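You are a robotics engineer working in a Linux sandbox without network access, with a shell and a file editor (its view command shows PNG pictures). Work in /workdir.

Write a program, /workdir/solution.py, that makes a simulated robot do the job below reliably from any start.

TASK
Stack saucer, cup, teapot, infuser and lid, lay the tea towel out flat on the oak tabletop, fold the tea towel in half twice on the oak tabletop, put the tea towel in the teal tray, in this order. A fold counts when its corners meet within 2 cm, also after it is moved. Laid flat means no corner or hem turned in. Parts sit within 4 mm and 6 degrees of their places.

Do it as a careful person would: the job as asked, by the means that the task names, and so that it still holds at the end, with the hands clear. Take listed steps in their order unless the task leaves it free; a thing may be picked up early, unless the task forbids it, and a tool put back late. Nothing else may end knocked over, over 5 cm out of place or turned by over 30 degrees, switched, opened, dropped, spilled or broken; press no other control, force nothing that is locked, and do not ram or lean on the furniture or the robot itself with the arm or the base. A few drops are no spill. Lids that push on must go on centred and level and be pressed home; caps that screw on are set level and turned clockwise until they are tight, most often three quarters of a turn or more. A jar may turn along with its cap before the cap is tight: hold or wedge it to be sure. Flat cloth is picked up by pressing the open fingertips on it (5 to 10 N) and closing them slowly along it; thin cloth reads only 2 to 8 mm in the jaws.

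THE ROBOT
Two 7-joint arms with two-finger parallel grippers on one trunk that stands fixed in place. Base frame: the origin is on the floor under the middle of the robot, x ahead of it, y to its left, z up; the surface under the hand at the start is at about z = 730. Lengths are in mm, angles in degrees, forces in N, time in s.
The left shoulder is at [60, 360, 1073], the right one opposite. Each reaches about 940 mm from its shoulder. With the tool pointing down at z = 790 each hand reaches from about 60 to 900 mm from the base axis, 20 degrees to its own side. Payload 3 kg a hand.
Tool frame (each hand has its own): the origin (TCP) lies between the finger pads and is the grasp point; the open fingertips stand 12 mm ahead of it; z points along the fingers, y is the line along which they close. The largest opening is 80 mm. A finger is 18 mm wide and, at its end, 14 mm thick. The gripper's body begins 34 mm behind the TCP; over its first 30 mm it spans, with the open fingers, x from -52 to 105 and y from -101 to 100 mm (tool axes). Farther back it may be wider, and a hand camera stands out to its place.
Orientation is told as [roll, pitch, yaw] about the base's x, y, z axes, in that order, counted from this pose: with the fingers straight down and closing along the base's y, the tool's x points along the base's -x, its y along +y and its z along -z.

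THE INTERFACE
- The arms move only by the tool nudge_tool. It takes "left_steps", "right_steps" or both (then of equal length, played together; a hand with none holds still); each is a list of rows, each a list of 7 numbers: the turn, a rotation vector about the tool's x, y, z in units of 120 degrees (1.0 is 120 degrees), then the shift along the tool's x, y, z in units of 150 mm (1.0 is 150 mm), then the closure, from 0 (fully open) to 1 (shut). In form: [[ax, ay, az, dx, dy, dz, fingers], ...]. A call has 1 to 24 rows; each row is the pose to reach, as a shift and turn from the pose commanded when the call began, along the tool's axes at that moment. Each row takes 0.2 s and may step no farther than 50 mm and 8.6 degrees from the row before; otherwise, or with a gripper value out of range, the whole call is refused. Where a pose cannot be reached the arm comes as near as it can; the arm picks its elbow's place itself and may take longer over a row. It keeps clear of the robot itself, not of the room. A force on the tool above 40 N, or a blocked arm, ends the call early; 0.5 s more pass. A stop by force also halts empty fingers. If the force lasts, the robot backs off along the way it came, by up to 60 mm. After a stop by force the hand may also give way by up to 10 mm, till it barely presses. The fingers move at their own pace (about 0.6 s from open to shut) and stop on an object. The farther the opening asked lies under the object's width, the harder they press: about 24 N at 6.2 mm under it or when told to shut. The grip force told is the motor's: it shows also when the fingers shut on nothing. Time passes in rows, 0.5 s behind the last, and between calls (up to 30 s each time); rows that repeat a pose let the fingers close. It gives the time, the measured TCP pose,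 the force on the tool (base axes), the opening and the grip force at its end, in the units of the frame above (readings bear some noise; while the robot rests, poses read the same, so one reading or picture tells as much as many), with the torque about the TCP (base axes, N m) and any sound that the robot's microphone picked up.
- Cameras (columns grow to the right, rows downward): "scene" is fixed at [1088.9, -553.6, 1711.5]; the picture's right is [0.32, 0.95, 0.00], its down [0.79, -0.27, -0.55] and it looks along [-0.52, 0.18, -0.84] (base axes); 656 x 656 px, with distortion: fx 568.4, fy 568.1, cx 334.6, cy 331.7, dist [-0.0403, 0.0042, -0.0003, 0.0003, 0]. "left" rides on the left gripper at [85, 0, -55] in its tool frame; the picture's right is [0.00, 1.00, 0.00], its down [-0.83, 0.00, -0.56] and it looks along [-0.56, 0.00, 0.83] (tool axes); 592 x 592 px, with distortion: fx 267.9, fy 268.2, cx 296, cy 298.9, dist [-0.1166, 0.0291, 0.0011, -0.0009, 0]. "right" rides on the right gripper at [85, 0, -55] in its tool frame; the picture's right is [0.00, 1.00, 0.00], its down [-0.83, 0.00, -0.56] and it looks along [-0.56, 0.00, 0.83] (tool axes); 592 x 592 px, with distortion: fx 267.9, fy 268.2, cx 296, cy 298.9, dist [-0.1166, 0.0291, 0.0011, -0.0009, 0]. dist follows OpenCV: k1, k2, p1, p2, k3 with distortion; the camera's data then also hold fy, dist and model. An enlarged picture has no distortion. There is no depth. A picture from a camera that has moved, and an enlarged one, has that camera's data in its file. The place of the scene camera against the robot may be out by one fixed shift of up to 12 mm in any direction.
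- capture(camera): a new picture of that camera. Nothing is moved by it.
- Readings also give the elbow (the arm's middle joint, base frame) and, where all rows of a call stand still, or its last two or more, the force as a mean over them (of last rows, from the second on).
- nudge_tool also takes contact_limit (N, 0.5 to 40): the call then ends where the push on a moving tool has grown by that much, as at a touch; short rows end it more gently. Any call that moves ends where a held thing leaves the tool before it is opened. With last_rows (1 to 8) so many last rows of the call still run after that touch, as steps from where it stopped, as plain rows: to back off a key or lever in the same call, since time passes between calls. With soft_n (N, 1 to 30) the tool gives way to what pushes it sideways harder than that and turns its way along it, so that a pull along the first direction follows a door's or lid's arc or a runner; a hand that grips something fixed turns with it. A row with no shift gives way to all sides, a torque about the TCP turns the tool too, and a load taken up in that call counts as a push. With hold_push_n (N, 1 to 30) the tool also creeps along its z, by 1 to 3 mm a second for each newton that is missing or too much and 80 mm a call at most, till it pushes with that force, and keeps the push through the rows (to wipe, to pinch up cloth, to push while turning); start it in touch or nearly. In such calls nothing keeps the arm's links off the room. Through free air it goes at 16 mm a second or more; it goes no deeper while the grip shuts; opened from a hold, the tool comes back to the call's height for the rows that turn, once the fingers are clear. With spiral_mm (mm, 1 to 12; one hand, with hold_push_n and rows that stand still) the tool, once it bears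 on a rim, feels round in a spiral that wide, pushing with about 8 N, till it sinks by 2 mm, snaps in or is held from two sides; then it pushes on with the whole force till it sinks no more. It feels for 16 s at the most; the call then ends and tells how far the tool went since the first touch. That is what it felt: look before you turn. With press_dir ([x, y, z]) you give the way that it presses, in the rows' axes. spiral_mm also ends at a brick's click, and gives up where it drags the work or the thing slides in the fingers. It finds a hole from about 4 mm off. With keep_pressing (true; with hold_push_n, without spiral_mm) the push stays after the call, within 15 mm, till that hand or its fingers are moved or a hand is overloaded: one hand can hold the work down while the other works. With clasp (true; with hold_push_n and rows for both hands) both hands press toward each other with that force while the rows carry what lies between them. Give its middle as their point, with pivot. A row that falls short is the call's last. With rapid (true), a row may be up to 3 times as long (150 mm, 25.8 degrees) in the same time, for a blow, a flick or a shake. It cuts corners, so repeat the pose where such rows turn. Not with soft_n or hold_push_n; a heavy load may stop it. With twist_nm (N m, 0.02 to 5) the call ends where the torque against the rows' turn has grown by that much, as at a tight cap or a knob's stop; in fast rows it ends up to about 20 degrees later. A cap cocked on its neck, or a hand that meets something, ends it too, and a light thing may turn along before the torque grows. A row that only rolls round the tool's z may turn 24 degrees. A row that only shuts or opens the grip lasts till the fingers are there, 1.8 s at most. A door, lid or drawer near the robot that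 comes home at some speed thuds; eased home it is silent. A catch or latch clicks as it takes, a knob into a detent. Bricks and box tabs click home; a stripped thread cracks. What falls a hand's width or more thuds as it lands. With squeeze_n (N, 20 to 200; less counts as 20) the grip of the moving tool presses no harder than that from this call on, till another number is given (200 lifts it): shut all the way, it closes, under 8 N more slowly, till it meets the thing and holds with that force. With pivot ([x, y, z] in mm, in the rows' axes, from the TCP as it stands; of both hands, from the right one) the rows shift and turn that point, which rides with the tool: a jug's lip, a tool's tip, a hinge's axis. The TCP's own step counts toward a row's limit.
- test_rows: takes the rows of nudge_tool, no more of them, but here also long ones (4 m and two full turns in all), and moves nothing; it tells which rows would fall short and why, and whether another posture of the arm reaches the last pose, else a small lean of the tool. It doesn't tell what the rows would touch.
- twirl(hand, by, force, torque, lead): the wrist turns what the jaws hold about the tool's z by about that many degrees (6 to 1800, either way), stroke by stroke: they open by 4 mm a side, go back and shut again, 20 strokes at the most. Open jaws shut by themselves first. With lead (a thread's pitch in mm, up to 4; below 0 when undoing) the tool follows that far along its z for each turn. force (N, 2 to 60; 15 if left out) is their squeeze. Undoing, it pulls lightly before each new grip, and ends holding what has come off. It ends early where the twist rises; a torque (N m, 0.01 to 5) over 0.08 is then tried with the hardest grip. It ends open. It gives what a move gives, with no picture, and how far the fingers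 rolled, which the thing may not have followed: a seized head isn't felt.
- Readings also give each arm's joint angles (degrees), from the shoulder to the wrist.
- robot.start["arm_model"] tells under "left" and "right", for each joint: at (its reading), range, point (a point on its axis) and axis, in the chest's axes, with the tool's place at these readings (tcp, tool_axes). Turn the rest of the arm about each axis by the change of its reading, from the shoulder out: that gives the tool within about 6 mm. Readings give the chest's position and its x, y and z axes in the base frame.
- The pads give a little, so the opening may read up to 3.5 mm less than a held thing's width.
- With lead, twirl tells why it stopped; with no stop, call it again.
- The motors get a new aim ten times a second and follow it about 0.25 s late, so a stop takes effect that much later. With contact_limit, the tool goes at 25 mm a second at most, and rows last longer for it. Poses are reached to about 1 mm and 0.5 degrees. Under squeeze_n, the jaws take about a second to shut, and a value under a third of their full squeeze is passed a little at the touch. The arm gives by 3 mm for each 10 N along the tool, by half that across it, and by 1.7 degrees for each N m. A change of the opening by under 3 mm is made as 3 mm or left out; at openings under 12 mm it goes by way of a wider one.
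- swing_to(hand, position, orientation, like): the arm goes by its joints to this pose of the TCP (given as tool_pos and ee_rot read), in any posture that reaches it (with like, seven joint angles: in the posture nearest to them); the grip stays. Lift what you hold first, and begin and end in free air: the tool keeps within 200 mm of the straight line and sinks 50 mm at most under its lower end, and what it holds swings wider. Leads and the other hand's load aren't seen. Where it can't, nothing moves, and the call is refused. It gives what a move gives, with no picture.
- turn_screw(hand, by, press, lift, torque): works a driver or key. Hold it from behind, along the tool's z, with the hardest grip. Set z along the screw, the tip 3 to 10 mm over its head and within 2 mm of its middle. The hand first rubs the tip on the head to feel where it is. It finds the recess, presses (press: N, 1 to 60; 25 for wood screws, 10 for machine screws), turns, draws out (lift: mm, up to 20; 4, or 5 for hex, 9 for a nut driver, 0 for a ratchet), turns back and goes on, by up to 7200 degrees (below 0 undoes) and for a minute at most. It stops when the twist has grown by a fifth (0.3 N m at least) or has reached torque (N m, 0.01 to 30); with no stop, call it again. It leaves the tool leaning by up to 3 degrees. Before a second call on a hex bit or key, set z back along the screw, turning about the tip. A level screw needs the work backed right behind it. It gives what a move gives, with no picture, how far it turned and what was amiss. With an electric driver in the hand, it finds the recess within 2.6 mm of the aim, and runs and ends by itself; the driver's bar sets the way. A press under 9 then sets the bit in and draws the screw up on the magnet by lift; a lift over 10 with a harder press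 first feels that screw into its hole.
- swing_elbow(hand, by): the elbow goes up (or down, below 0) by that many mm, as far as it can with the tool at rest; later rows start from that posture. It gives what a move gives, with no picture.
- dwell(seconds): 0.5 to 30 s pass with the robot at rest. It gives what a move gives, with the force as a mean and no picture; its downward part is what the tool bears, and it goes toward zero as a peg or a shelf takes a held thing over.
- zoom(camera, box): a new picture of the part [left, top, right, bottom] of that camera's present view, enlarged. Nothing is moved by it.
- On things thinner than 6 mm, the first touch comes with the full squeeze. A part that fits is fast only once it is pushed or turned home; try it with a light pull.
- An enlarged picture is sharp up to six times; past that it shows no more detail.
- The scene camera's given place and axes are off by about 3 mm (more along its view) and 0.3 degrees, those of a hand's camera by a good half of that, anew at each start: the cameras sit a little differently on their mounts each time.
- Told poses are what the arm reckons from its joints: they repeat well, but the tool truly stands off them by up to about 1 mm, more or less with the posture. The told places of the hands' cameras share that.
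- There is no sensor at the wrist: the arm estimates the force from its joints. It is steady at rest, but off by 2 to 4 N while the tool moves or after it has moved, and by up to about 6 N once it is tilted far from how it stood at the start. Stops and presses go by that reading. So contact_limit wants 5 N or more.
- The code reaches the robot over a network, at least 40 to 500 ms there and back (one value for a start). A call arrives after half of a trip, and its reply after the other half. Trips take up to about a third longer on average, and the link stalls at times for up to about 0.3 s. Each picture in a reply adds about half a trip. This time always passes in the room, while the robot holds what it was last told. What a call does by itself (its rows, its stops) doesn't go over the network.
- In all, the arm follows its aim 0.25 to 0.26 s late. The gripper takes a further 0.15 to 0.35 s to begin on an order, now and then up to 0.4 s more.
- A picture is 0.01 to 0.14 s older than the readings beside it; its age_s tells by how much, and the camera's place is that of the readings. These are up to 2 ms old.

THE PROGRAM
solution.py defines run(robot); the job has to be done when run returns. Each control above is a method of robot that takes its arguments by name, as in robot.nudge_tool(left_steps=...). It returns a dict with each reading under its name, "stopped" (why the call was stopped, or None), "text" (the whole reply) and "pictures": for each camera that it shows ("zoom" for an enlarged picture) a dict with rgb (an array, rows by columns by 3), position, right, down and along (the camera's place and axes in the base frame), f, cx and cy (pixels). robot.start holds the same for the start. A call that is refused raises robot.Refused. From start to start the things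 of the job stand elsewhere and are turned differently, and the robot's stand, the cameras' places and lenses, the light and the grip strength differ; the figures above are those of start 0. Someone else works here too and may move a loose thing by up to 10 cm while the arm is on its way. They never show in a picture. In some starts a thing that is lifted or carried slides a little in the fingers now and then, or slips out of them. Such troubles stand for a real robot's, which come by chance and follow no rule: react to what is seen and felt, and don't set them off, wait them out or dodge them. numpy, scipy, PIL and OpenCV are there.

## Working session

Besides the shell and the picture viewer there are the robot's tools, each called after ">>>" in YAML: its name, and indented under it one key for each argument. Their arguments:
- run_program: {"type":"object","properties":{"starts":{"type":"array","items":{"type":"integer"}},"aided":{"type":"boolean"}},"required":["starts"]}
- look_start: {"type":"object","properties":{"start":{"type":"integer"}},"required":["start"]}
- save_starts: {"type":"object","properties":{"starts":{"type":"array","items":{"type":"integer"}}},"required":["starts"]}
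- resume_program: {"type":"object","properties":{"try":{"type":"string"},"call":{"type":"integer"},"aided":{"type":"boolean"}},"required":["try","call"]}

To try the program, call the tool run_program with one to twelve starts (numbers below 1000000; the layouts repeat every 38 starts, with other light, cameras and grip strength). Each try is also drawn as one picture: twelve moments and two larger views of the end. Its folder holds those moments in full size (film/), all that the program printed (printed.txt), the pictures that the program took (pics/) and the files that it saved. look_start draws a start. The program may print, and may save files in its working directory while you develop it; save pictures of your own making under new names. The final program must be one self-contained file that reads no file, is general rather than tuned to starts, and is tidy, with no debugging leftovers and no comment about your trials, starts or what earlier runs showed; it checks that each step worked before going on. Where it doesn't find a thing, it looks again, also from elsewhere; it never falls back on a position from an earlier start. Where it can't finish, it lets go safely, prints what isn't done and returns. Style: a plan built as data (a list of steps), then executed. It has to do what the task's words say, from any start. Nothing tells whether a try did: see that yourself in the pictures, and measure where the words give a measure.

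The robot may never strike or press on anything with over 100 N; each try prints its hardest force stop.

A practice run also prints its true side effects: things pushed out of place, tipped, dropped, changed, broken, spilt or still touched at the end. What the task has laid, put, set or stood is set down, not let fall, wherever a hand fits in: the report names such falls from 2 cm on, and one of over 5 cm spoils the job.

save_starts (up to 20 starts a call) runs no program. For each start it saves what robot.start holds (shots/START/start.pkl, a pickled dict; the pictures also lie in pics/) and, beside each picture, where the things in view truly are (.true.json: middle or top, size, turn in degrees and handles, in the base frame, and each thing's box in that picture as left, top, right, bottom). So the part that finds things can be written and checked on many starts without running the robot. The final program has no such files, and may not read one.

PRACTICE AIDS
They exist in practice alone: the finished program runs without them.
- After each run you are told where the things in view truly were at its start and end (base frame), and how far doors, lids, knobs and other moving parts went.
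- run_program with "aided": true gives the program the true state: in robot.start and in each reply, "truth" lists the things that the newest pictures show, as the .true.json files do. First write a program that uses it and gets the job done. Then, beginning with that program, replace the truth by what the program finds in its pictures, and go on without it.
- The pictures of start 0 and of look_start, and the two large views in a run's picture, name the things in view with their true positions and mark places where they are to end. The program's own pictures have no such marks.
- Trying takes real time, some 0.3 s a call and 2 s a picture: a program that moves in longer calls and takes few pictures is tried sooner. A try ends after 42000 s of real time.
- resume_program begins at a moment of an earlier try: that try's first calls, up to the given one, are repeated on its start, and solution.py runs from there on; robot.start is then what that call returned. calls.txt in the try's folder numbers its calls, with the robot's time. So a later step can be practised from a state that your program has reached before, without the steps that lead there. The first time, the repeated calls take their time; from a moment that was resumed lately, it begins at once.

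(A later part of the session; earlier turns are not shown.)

View /workdir/view/a.png

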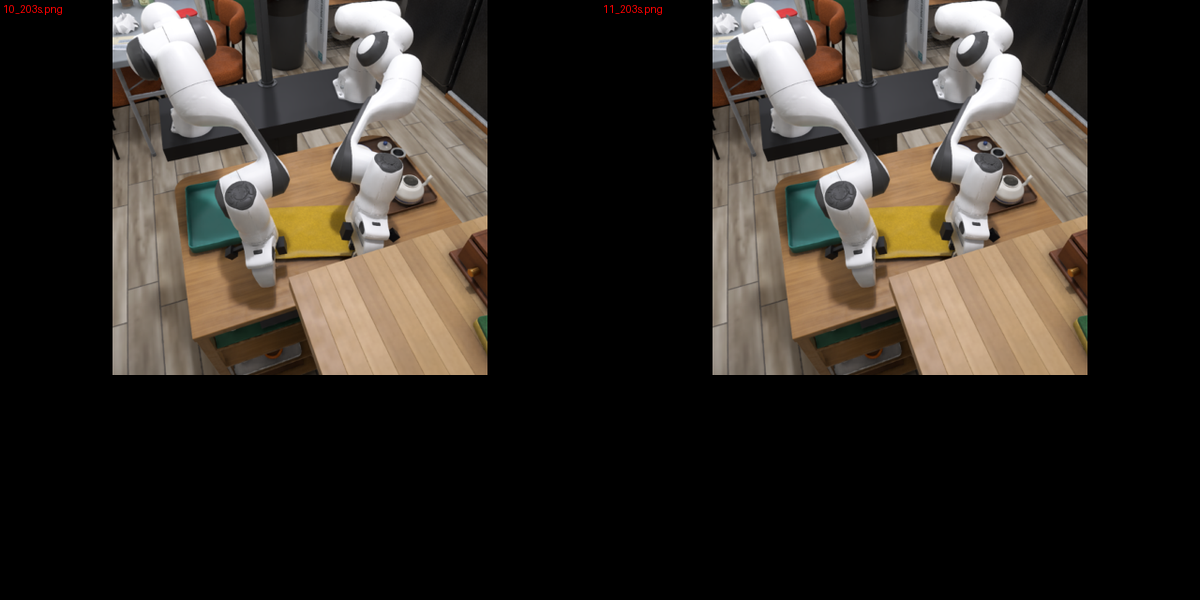

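```bash
cd /workdir; cat dev/b.sh; wc -l dev/*.py; cat dev/core.py
```

```text
#!/bin/bash
cd /workdir/dev; cat core.py sight.py tea.py job.py stack.py $(ls cloth.py towel.py fold.py 2>/dev/null) dbg.py poses.py $1.py > ../solution.py; python -c "import ast;ast.parse(open('../solution.py').read())"
    26 dev/air.py
   361 dev/cloth.py
   353 dev/core.py
    11 dev/crop.py
    71 dev/dbg.py
    12 dev/e1.py
    22 dev/e10.py
    19 dev/e11.py
    18 dev/e12.py
    11 dev/e13.py
    34 dev/e14.py
    48 dev/e2.py
    45 dev/e20.py
    15 dev/e21.py
    22 dev/e22.py
    19 dev/e23.py
    25 dev/e24.py
    57 dev/e25.py
    83 dev/e26.py
    96 dev/e27.py
   107 dev/e28.py
   105 dev/e29.py
    42 dev/e3.py
    25 dev/e30.py
     7 dev/e31.py
    18 dev/e32.py
    20 dev/e4.py
    10 dev/e5.py
    13 dev/e6.py
    16 dev/e7.py
    19 dev/e8.py
    26 dev/e9.py
    53 dev/ex.py
    47 dev/f1.py
    34 dev/fake.py
   171 dev/fold.py
    23 dev/ik.py
   188 dev/job.py
    36 dev/ld.py
    60 dev/lib0.py
    11 dev/m1.py
    21 dev/m2.py
    84 dev/mock.py
    10 dev/mont.py
    30 dev/p1.py
     9 dev/p10.py
    10 dev/p11.py
    14 dev/p12.py
    16 dev/p13.py
     8 dev/p14.py
     9 dev/p15.py
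    23 dev/p2.py
    25 dev/p3.py
    10 dev/p4.py
     9 dev/p5.py
    18 dev/p6.py
    18 dev/p7.py
     9 dev/p8.py
    16 dev/p9.py
    25 dev/plan1.py
    20 dev/poses.py
    11 dev/show.py
   128 dev/sight.py
   228 dev/stack.py
    22 dev/summ.py
    17 dev/summ2.py
   192 dev/tea.py
    25 dev/top.py
   410 dev/towel.py
    82 dev/towel_oldfold.py
    18 dev/tv.py
    49 dev/x27.py
    60 dev/x28.py
    58 dev/x29.py
  4063 total
import time
from dataclasses import dataclass
from itertools import combinations, product

import cv2
import numpy as np
from scipy import ndimage, optimize
from scipy.spatial.transform import Rotation

HANDS = ("left", "right")
TABLE_Z = 730.0
UP = np.array([0.0, 0.0, 1.0])
TOOL_DOWN = np.diag([-1.0, 1.0, -1.0])
SHOULDER = {"left": np.array([60.0, 360.0, 1073.0]), "right": np.array([60.0, -360.0, 1073.0])}
CAMERA_AT = np.array([85.0, 0.0, -55.0])
CAMERA_AXES = np.array([[0.0, 1.0, 0.0], [-0.8281, 0.0, -0.5606], [-0.5606, 0.0, 0.8281]])
TIP = 12.0
OPEN = 80.0
HAND_BODY = np.array([(x, y, z) for x in (-35, 35) for y in (-101, -50, 0, 50, 101) for z in (-34, -100)]
                     + [(x, y, z) for x in (-52, 70, 105) for y in (-22, 22) for z in (-34, -85)]
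                     + [(55 * np.cos(a), 55 * np.sin(a), z) for a in np.arange(8) * np.pi / 4 for z in (-140, -210)])
BALLS = np.array([50.0, 50.0, 42.0, 55.0, 62.0, 65.0, 60.0, 60.0, 65.0, 70.0, 85.0])
LEANS = np.array(sorted(np.arange(-36.0, 66.0, 4.0), key=abs))
IMPOSSIBLE = 1e4


# ---------------------------------------------------------------- geometry

def norm(v):
    return np.linalg.norm(v, axis=-1)


def unit(v):
    v = np.asarray(v, float)
    return v / np.maximum(norm(v), 1e-9)[..., None]


def wrap(angle, period=360.0):
    return (angle + period / 2) % period - period / 2


def heading(v):
    return np.degrees(np.arctan2(v[..., 1], v[..., 0]))


def bearing(angle):
    angle = np.radians(angle)
    return np.stack([np.cos(angle), np.sin(angle), 0.0 * angle], -1)


def lacking(value, wanted, scale=10.0):
    """A cost that grows as a value falls short of what is wanted."""
    return (np.maximum(wanted - value, 0.0) / scale) ** 2


def ramp(x, low, high):
    return np.clip((x - low) / (high - low), 0.0, 1.0)


def at_height(p, z):
    return np.asarray(p, float) * [1.0, 1.0, 0.0] + UP * z


def turn(axis, angle):
    x, y, z = unit(axis)
    cross = np.array([[0.0, -z, y], [z, 0.0, -x], [-y, x, 0.0]])
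    return np.eye(3) + np.sin(np.radians(angle)) * cross + (1 - np.cos(np.radians(angle))) * cross @ cross


def tipped(axis):
    """The shortest turn that takes the vertical to this axis."""
    return turn((-axis[1], axis[0], 0.0), np.degrees(np.arccos(np.clip(axis[2], -1, 1))))


def angle_between(a, b):
    return float(np.degrees(Rotation.from_matrix(a.T @ b).magnitude()))


def tool_axes(yaw, lean=0.0, toward=None):
    """Fingers down at this yaw, then leant so that they point toward the given heading."""
    toward = yaw if toward is None else toward
    return turn(bearing(toward - 90), lean) @ turn(UP, yaw) @ TOOL_DOWN


def yaw_of(axes):
    """The yaw that tool_axes was given for these axes."""
    return heading(tipped(-axes[:, 2]).T @ axes[:, 1]) - 90.0


def other(hand):
    return "left" if hand == "right" else "right"


def azimuth(hand, p):
    return heading(p - SHOULDER[hand])


def wrist_roll(hand, p, yaw):
    """How far the last joint stands from the middle of its range at this yaw (it ends at 164)."""
    return wrap(yaw - azimuth(hand, p) - (45.0 if hand == "right" else -45.0))


def wrist_centre(hand, p, pointing):
    """Where the arm's wrist is when the fingers point this way at p."""
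    forearm = unit(bearing(azimuth(hand, p - 207.0 * pointing)) - 0.3 * UP)
    return p - 207.0 * pointing - 88.0 * unit(forearm - pointing * np.sum(forearm * pointing, -1, keepdims=True))


def spare_reach(hand, p, pointing=-UP):
    """How far the arm is from being fully stretched or fully bent."""
    distance = norm(wrist_centre(hand, p, pointing) - SHOULDER[hand])
    return np.minimum(distance - 228.0, 712.0 - distance)


def strain(hand, p, axes):
    """A cost that grows as a pose nears the limits of the arm and is huge beyond them."""
    spare = (spare_reach(hand, p, axes[:, 2]) / 40.0, (160.0 - abs(wrist_roll(hand, p, yaw_of(axes)))) / 30.0)
    return sum(30.0 * lacking(x, 1.0, 1.0) + (x < 0) * IMPOSSIBLE for x in spare)


def pointing_for_reach(hand, p, aside=0.0):
    """The way the tool points at p with the least lean along the arm, and whether it reaches at all."""
    p, leans = p[..., None, :], np.radians(LEANS)[:, None]
    pointings = unit(bearing(azimuth(hand, p)) * np.sin(leans) - UP * np.cos(leans) + (aside * np.ones(3))[..., None, :])
    spare = np.minimum(spare_reach(hand, p, pointings), 10.0)
    return np.take_along_axis(pointings, np.argmax(spare, -1)[..., None, None], -2)[..., 0, :], spare.max(-1) > 5.0


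def leant_for_reach(hand, p, yaw, aside=0.0):
    return tipped(-pointing_for_reach(hand, p, aside)[0]) @ tool_axes(yaw)


def tool_sides(pointing, yaw):
    """The ways from a tool's axis to its camera and along which it closes."""
    across = unit(np.cross(bearing(yaw), pointing))
    return np.cross(across, pointing), across


def arm_balls(hand, p, pointing, yaw):
    """The middles of balls, with the radii BALLS, that cover the arm from the gripper to the shoulder."""
    shoulder, wrist = SHOULDER[hand], wrist_centre(hand, p, pointing)
    outward, distance = unit(wrist - shoulder), np.clip(norm(wrist - shoulder), 100.0, 718.0)[..., None]
    along = (326.0 ** 2 - 393.0 ** 2 + distance ** 2) / (2 * distance)
    elbow = shoulder + outward * along + unit(UP - outward * outward[..., 2:]) * np.sqrt(326.0 ** 2 - along ** 2)
    body, (camera, across) = p - 66.0 * pointing, tool_sides(pointing, yaw)
    return np.stack(np.broadcast_arrays(body - 62.0 * across, body + 62.0 * across, body + 70.0 * camera,
                                        p - 130.0 * pointing, p - 207.0 * pointing, *np.linspace(wrist, elbow, 4),
                                        (elbow + shoulder) / 2, shoulder), -2)


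def posed_balls(hand, p, axes):
    return arm_balls(hand, p, axes[:, 2], yaw_of(axes))


def arm_gap(first, second):
    """How far the balls of two arms stay apart; a single point stands for a shoulder."""
    radii = BALLS[:, None] + BALLS[-second.shape[-2]:]
    return (norm(first[..., :, None, :] - second[..., None, :, :]) - radii).min((-1, -2))


def crowding(first, second):
    """A cost that grows as the two arms near each other."""
    gap = arm_gap(first, second)
    return lacking(gap, 110.0, 12.0) + (gap < 12.0) * IMPOSSIBLE


def hand_points(p, axes, gap):
    """Points on the outside of the fingers, the gripper, its camera and the wrist."""
    fingers = [(x, side * (gap / 2 + y), z) for x in (-9, 9) for side in (-1, 1)
               for y, z in ((0, TIP), (14, TIP), (22, -15))]
    return p + np.vstack([fingers, HAND_BODY]) @ axes.T


# ---------------------------------------------------------------- cameras

class View:
    """A picture with its camera model. A hand's camera is given the opening of its fingers.

    tones holds redness, yellowness and brightness, all logarithmic so that shade changes only the last.
    """

    def __init__(self, picture, gap=None):
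        self.rgb = np.asarray(picture["rgb"])
        self.origin = np.asarray(picture["position"], float)
        self.axes = np.array([picture["right"], picture["down"], picture["along"]], float)
        self.focal = np.array([picture["f"], picture.get("fy") or picture["f"]], float)
        self.centre = np.array([picture["cx"], picture["cy"]], float)
        dist = picture.get("dist")
        self.dist = np.zeros(5) if dist is None else np.asarray(dist, float)
        self.gap = gap
        r, g, b = np.moveaxis(np.log(cv2.GaussianBlur(self.rgb.astype(np.float32), (0, 0), 0.7) + 4.0), -1, 0)
        self.tones = np.stack([r - g, g - b, (r + g + b) / 3], -1)

    def distort(self, xy):
        k1, k2, p1, p2, k3 = self.dist
        x, y = xy[..., 0], xy[..., 1]
        r2 = np.minimum(x * x + y * y, 6.0)
        k = 1 + r2 * (k1 + r2 * (k2 + r2 * k3))
        return np.stack([x * k + 2 * p1 * x * y + p2 * (r2 + 2 * x * x),
                         y * k + p1 * (r2 + 2 * y * y) + 2 * p2 * x * y], -1)

    def slopes(self, points):
        local = (np.asarray(points, float) - self.origin) @ self.axes.T
        return local[..., :2] / np.maximum(local[..., 2:], 1e-3)

    def project(self, points):
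        return self.distort(self.slopes(points)) * self.focal + self.centre

    def sample(self, image, points):
        """The image's values at these points, and which of them lie in the picture clear of the hand."""
        xy = self.slopes(points)
        pixels = self.distort(xy) * self.focal + self.centre
        seen = np.all((pixels >= 1) & (pixels <= np.array(self.rgb.shape[1::-1]) - 2), -1)
        if self.gap is not None:
            across, down = np.abs(xy[..., 0]), xy[..., 1]
            beside = across * (100.0 - 45.0 * np.clip(down - 0.3, 0, 1)) - self.gap / 2
            seen &= (down < 0.2) | ((down < 0.72) & ((beside < -3.0) | (beside > 22.0 + 45.0 * (down - 0.2))))
        flat = np.clip(pixels, -9, 9999).reshape(-1, 2).astype(np.float32)
        padded = np.resize(flat, (len(flat) // 1024 + 1, 1024, 2))
        values = cv2.remap(image, padded, None, cv2.INTER_LINEAR, borderMode=cv2.BORDER_REPLICATE)
        return values.reshape(-1, *image.shape[2:])[:len(flat)].reshape(seen.shape + image.shape[2:]), seen


# ---------------------------------------------------------------- motion

class Rig:
    """The robot, driven by absolute poses in the base frame."""

    def __init__(self, robot):
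        self.robot = robot
        self.reading = robot.start
        self.aim = {hand: self.pose(hand) for hand in HANDS}
        self.gap = {hand: self.width(hand) if self.width(hand) > 10 else 0.0 for hand in HANDS}
        self.cast = {}

    def call(self, control, **arguments):
        reply = getattr(self.robot, control)(**arguments)
        if "left_tool_pos" in reply:
            self.reading = reply
        return reply

    def pose(self, hand):
        rotation = Rotation.from_euler("xyz", self.reading[hand + "_ee_rot"], degrees=True)
        return np.array(self.reading[hand + "_tool_pos"], float), rotation.as_matrix() @ TOOL_DOWN

    def width(self, hand):
        return float(self.reading[hand + "_width"])

    def force(self, hand):
        return np.array(self.reading.get(hand + "_mean force", self.reading[hand + "_wrist_force"]), float)

    def view(self, camera, picture):
        view = View(picture, self.width(camera) if camera in HANDS else None)
        view.tones -= self.cast.get(camera, 0.0)
        return view

    def capture(self, camera):
        return self.view(camera, self.call("capture", camera=camera)["pictures"][camera])

    def zoom(self, hand, point, radius):
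        """An enlarged picture of the hand's camera that shows so many mm round a point."""
        p, axes = self.pose(hand)
        lens = View(self.robot.start["pictures"][hand])
        local = CAMERA_AXES @ (axes.T @ (point - p) - CAMERA_AT)
        half = float(np.clip(lens.focal[0] * radius * norm(local) / local[2] ** 2, 50, 290))
        middle = np.clip(lens.distort(local[:2] / local[2]) * lens.focal + lens.centre, half, lens.rgb.shape[0] - half)
        box = [int(x) for x in (*(middle - half), *(middle + half))]
        return self.view(hand, self.call("zoom", camera=hand, box=box)["pictures"]["zoom"])

    def samples(self, legs, step, swing):
        """Cuts legs ({hand: (position, axes, gap)}, None = as before) into rows that the arms may take."""
        hands = [hand for hand in HANDS if any(hand in leg for leg in legs)]
        now = {hand: (*self.aim[hand], self.gap[hand]) for hand in hands}
        rows = []
        for leg in legs:
            goal = {}
            for hand in hands:
                wanted = tuple(leg.get(hand, ())) + (None,) * 3
                goal[hand] = tuple(old if new is None else new for old, new in zip(now[hand], wanted))
            count = leg.get("rows", 1)
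            for hand in hands:
                count = max(count, norm(goal[hand][0] - now[hand][0]) / step,
                            angle_between(now[hand][1], goal[hand][1]) / swing)
            count = int(np.ceil(count - 0.01))
            for share in np.arange(1, count + 1) / max(count, 1):
                row = {}
                for hand in hands:
                    (p, axes, gap), (q, goal_axes, goal_gap) = now[hand], goal[hand]
                    spin = Rotation.from_matrix(axes.T @ goal_axes).as_rotvec()
                    row[hand] = (p + (q - p) * share, axes @ Rotation.from_rotvec(spin * share).as_matrix(),
                                 gap + (goal_gap - gap) * share)
                rows.append(row)
            now = goal
        return rows

    def steps(self, hand, rows):
        """A hand's rows as the robot takes them, with turns that go on past half a round."""
        (origin, base), spin, steps = self.aim[hand], np.zeros(3), []
        for p, axes, gap in (row[hand] for row in rows):
            short = Rotation.from_matrix(base.T @ axes).as_rotvec(degrees=True)
            spin = min(short, short - 360.0 * unit(short), key=lambda option: norm(option - spin))
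            closure = np.clip(round(1 - gap / OPEN, 6), 0, 1)
            steps.append([float(v) for v in (*spin / 120.0, *base.T @ (p - origin) / 150.0, closure)])
        return steps

    def play(self, legs, step=48.0, swing=8.4, **options):
        """Runs the legs. Tells whether the hands got to their end."""
        rows = self.samples(legs, step, swing)
        while rows:
            part, rows = rows[:21], rows[21:]
            reply = self.call("nudge_tool", **{hand + "_steps": self.steps(hand, part) for hand in part[0]}, **options)
            arrived = not reply["stopped"]
            for hand, (p, axes, gap) in part[-1].items():
                true_p, true_axes = self.pose(hand)
                near = norm(true_p - p) < 15.0 and angle_between(true_axes, axes) < 4.0
                exact = near and not reply["stopped"] and "hold_push_n" not in options
                self.aim[hand] = (p, axes) if exact else (true_p, true_axes)
                self.gap[hand] = gap
                arrived = arrived and near
            if not arrived:
                return False
        return True

    def can(self, legs):
        """Whether the arms would get through these legs without coming near each other."""
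        gaps = [arm_gap(*(posed_balls(hand, *row.get(hand, self.aim[hand])[:2]) for hand in HANDS))
                for row in [{}] + self.samples(legs, 60.0, 30.0)]
        if min(gaps) < min(5.0, gaps[0] - 3.0):
            return False
        rows = self.samples(legs, 1500.0, 200.0)[:24]
        reply = self.call("test_rows", **{hand + "_steps": self.steps(hand, rows) for hand in rows[0]})
        return not any("would fall short" in key for key in reply)

    def settle(self, *hands):
        """Lets the hands come to rest and counts further steps from where they truly are."""
        self.play([{hand: () for hand in hands}])
        for hand in hands:
            self.aim[hand] = self.pose(hand)

    def route(self, hand, start, goal, gap=None, parts=4):
        """Poses from start to goal that keep off the shoulder and turn the wrist the way its joint allows."""
        ends = [(norm(p[:2] - SHOULDER[hand][:2]), azimuth(hand, p), p[2], wrist_roll(hand, p, yaw_of(axes)),
                 *axes[:, 2]) for p, axes in (start, goal)]
        poses = []
        for radius, angle, z, roll, *pointing in np.linspace(*np.array(ends), parts + 1)[1:-1]:
            p = at_height(SHOULDER[hand] + bearing(angle) * radius, z)
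            yaw = roll - wrist_roll(hand, p, 0.0)
            axes = tipped(-unit(pointing)) @ tool_axes(yaw)
            poses.append((p, axes if spare_reach(hand, p, axes[:, 2]) > 4.0 else leant_for_reach(hand, p, yaw), gap))
        return poses + [(*goal, gap)]

    def move(self, hand, *poses, **options):
        return self.play([{hand: pose} for pose in poses], **options)
```

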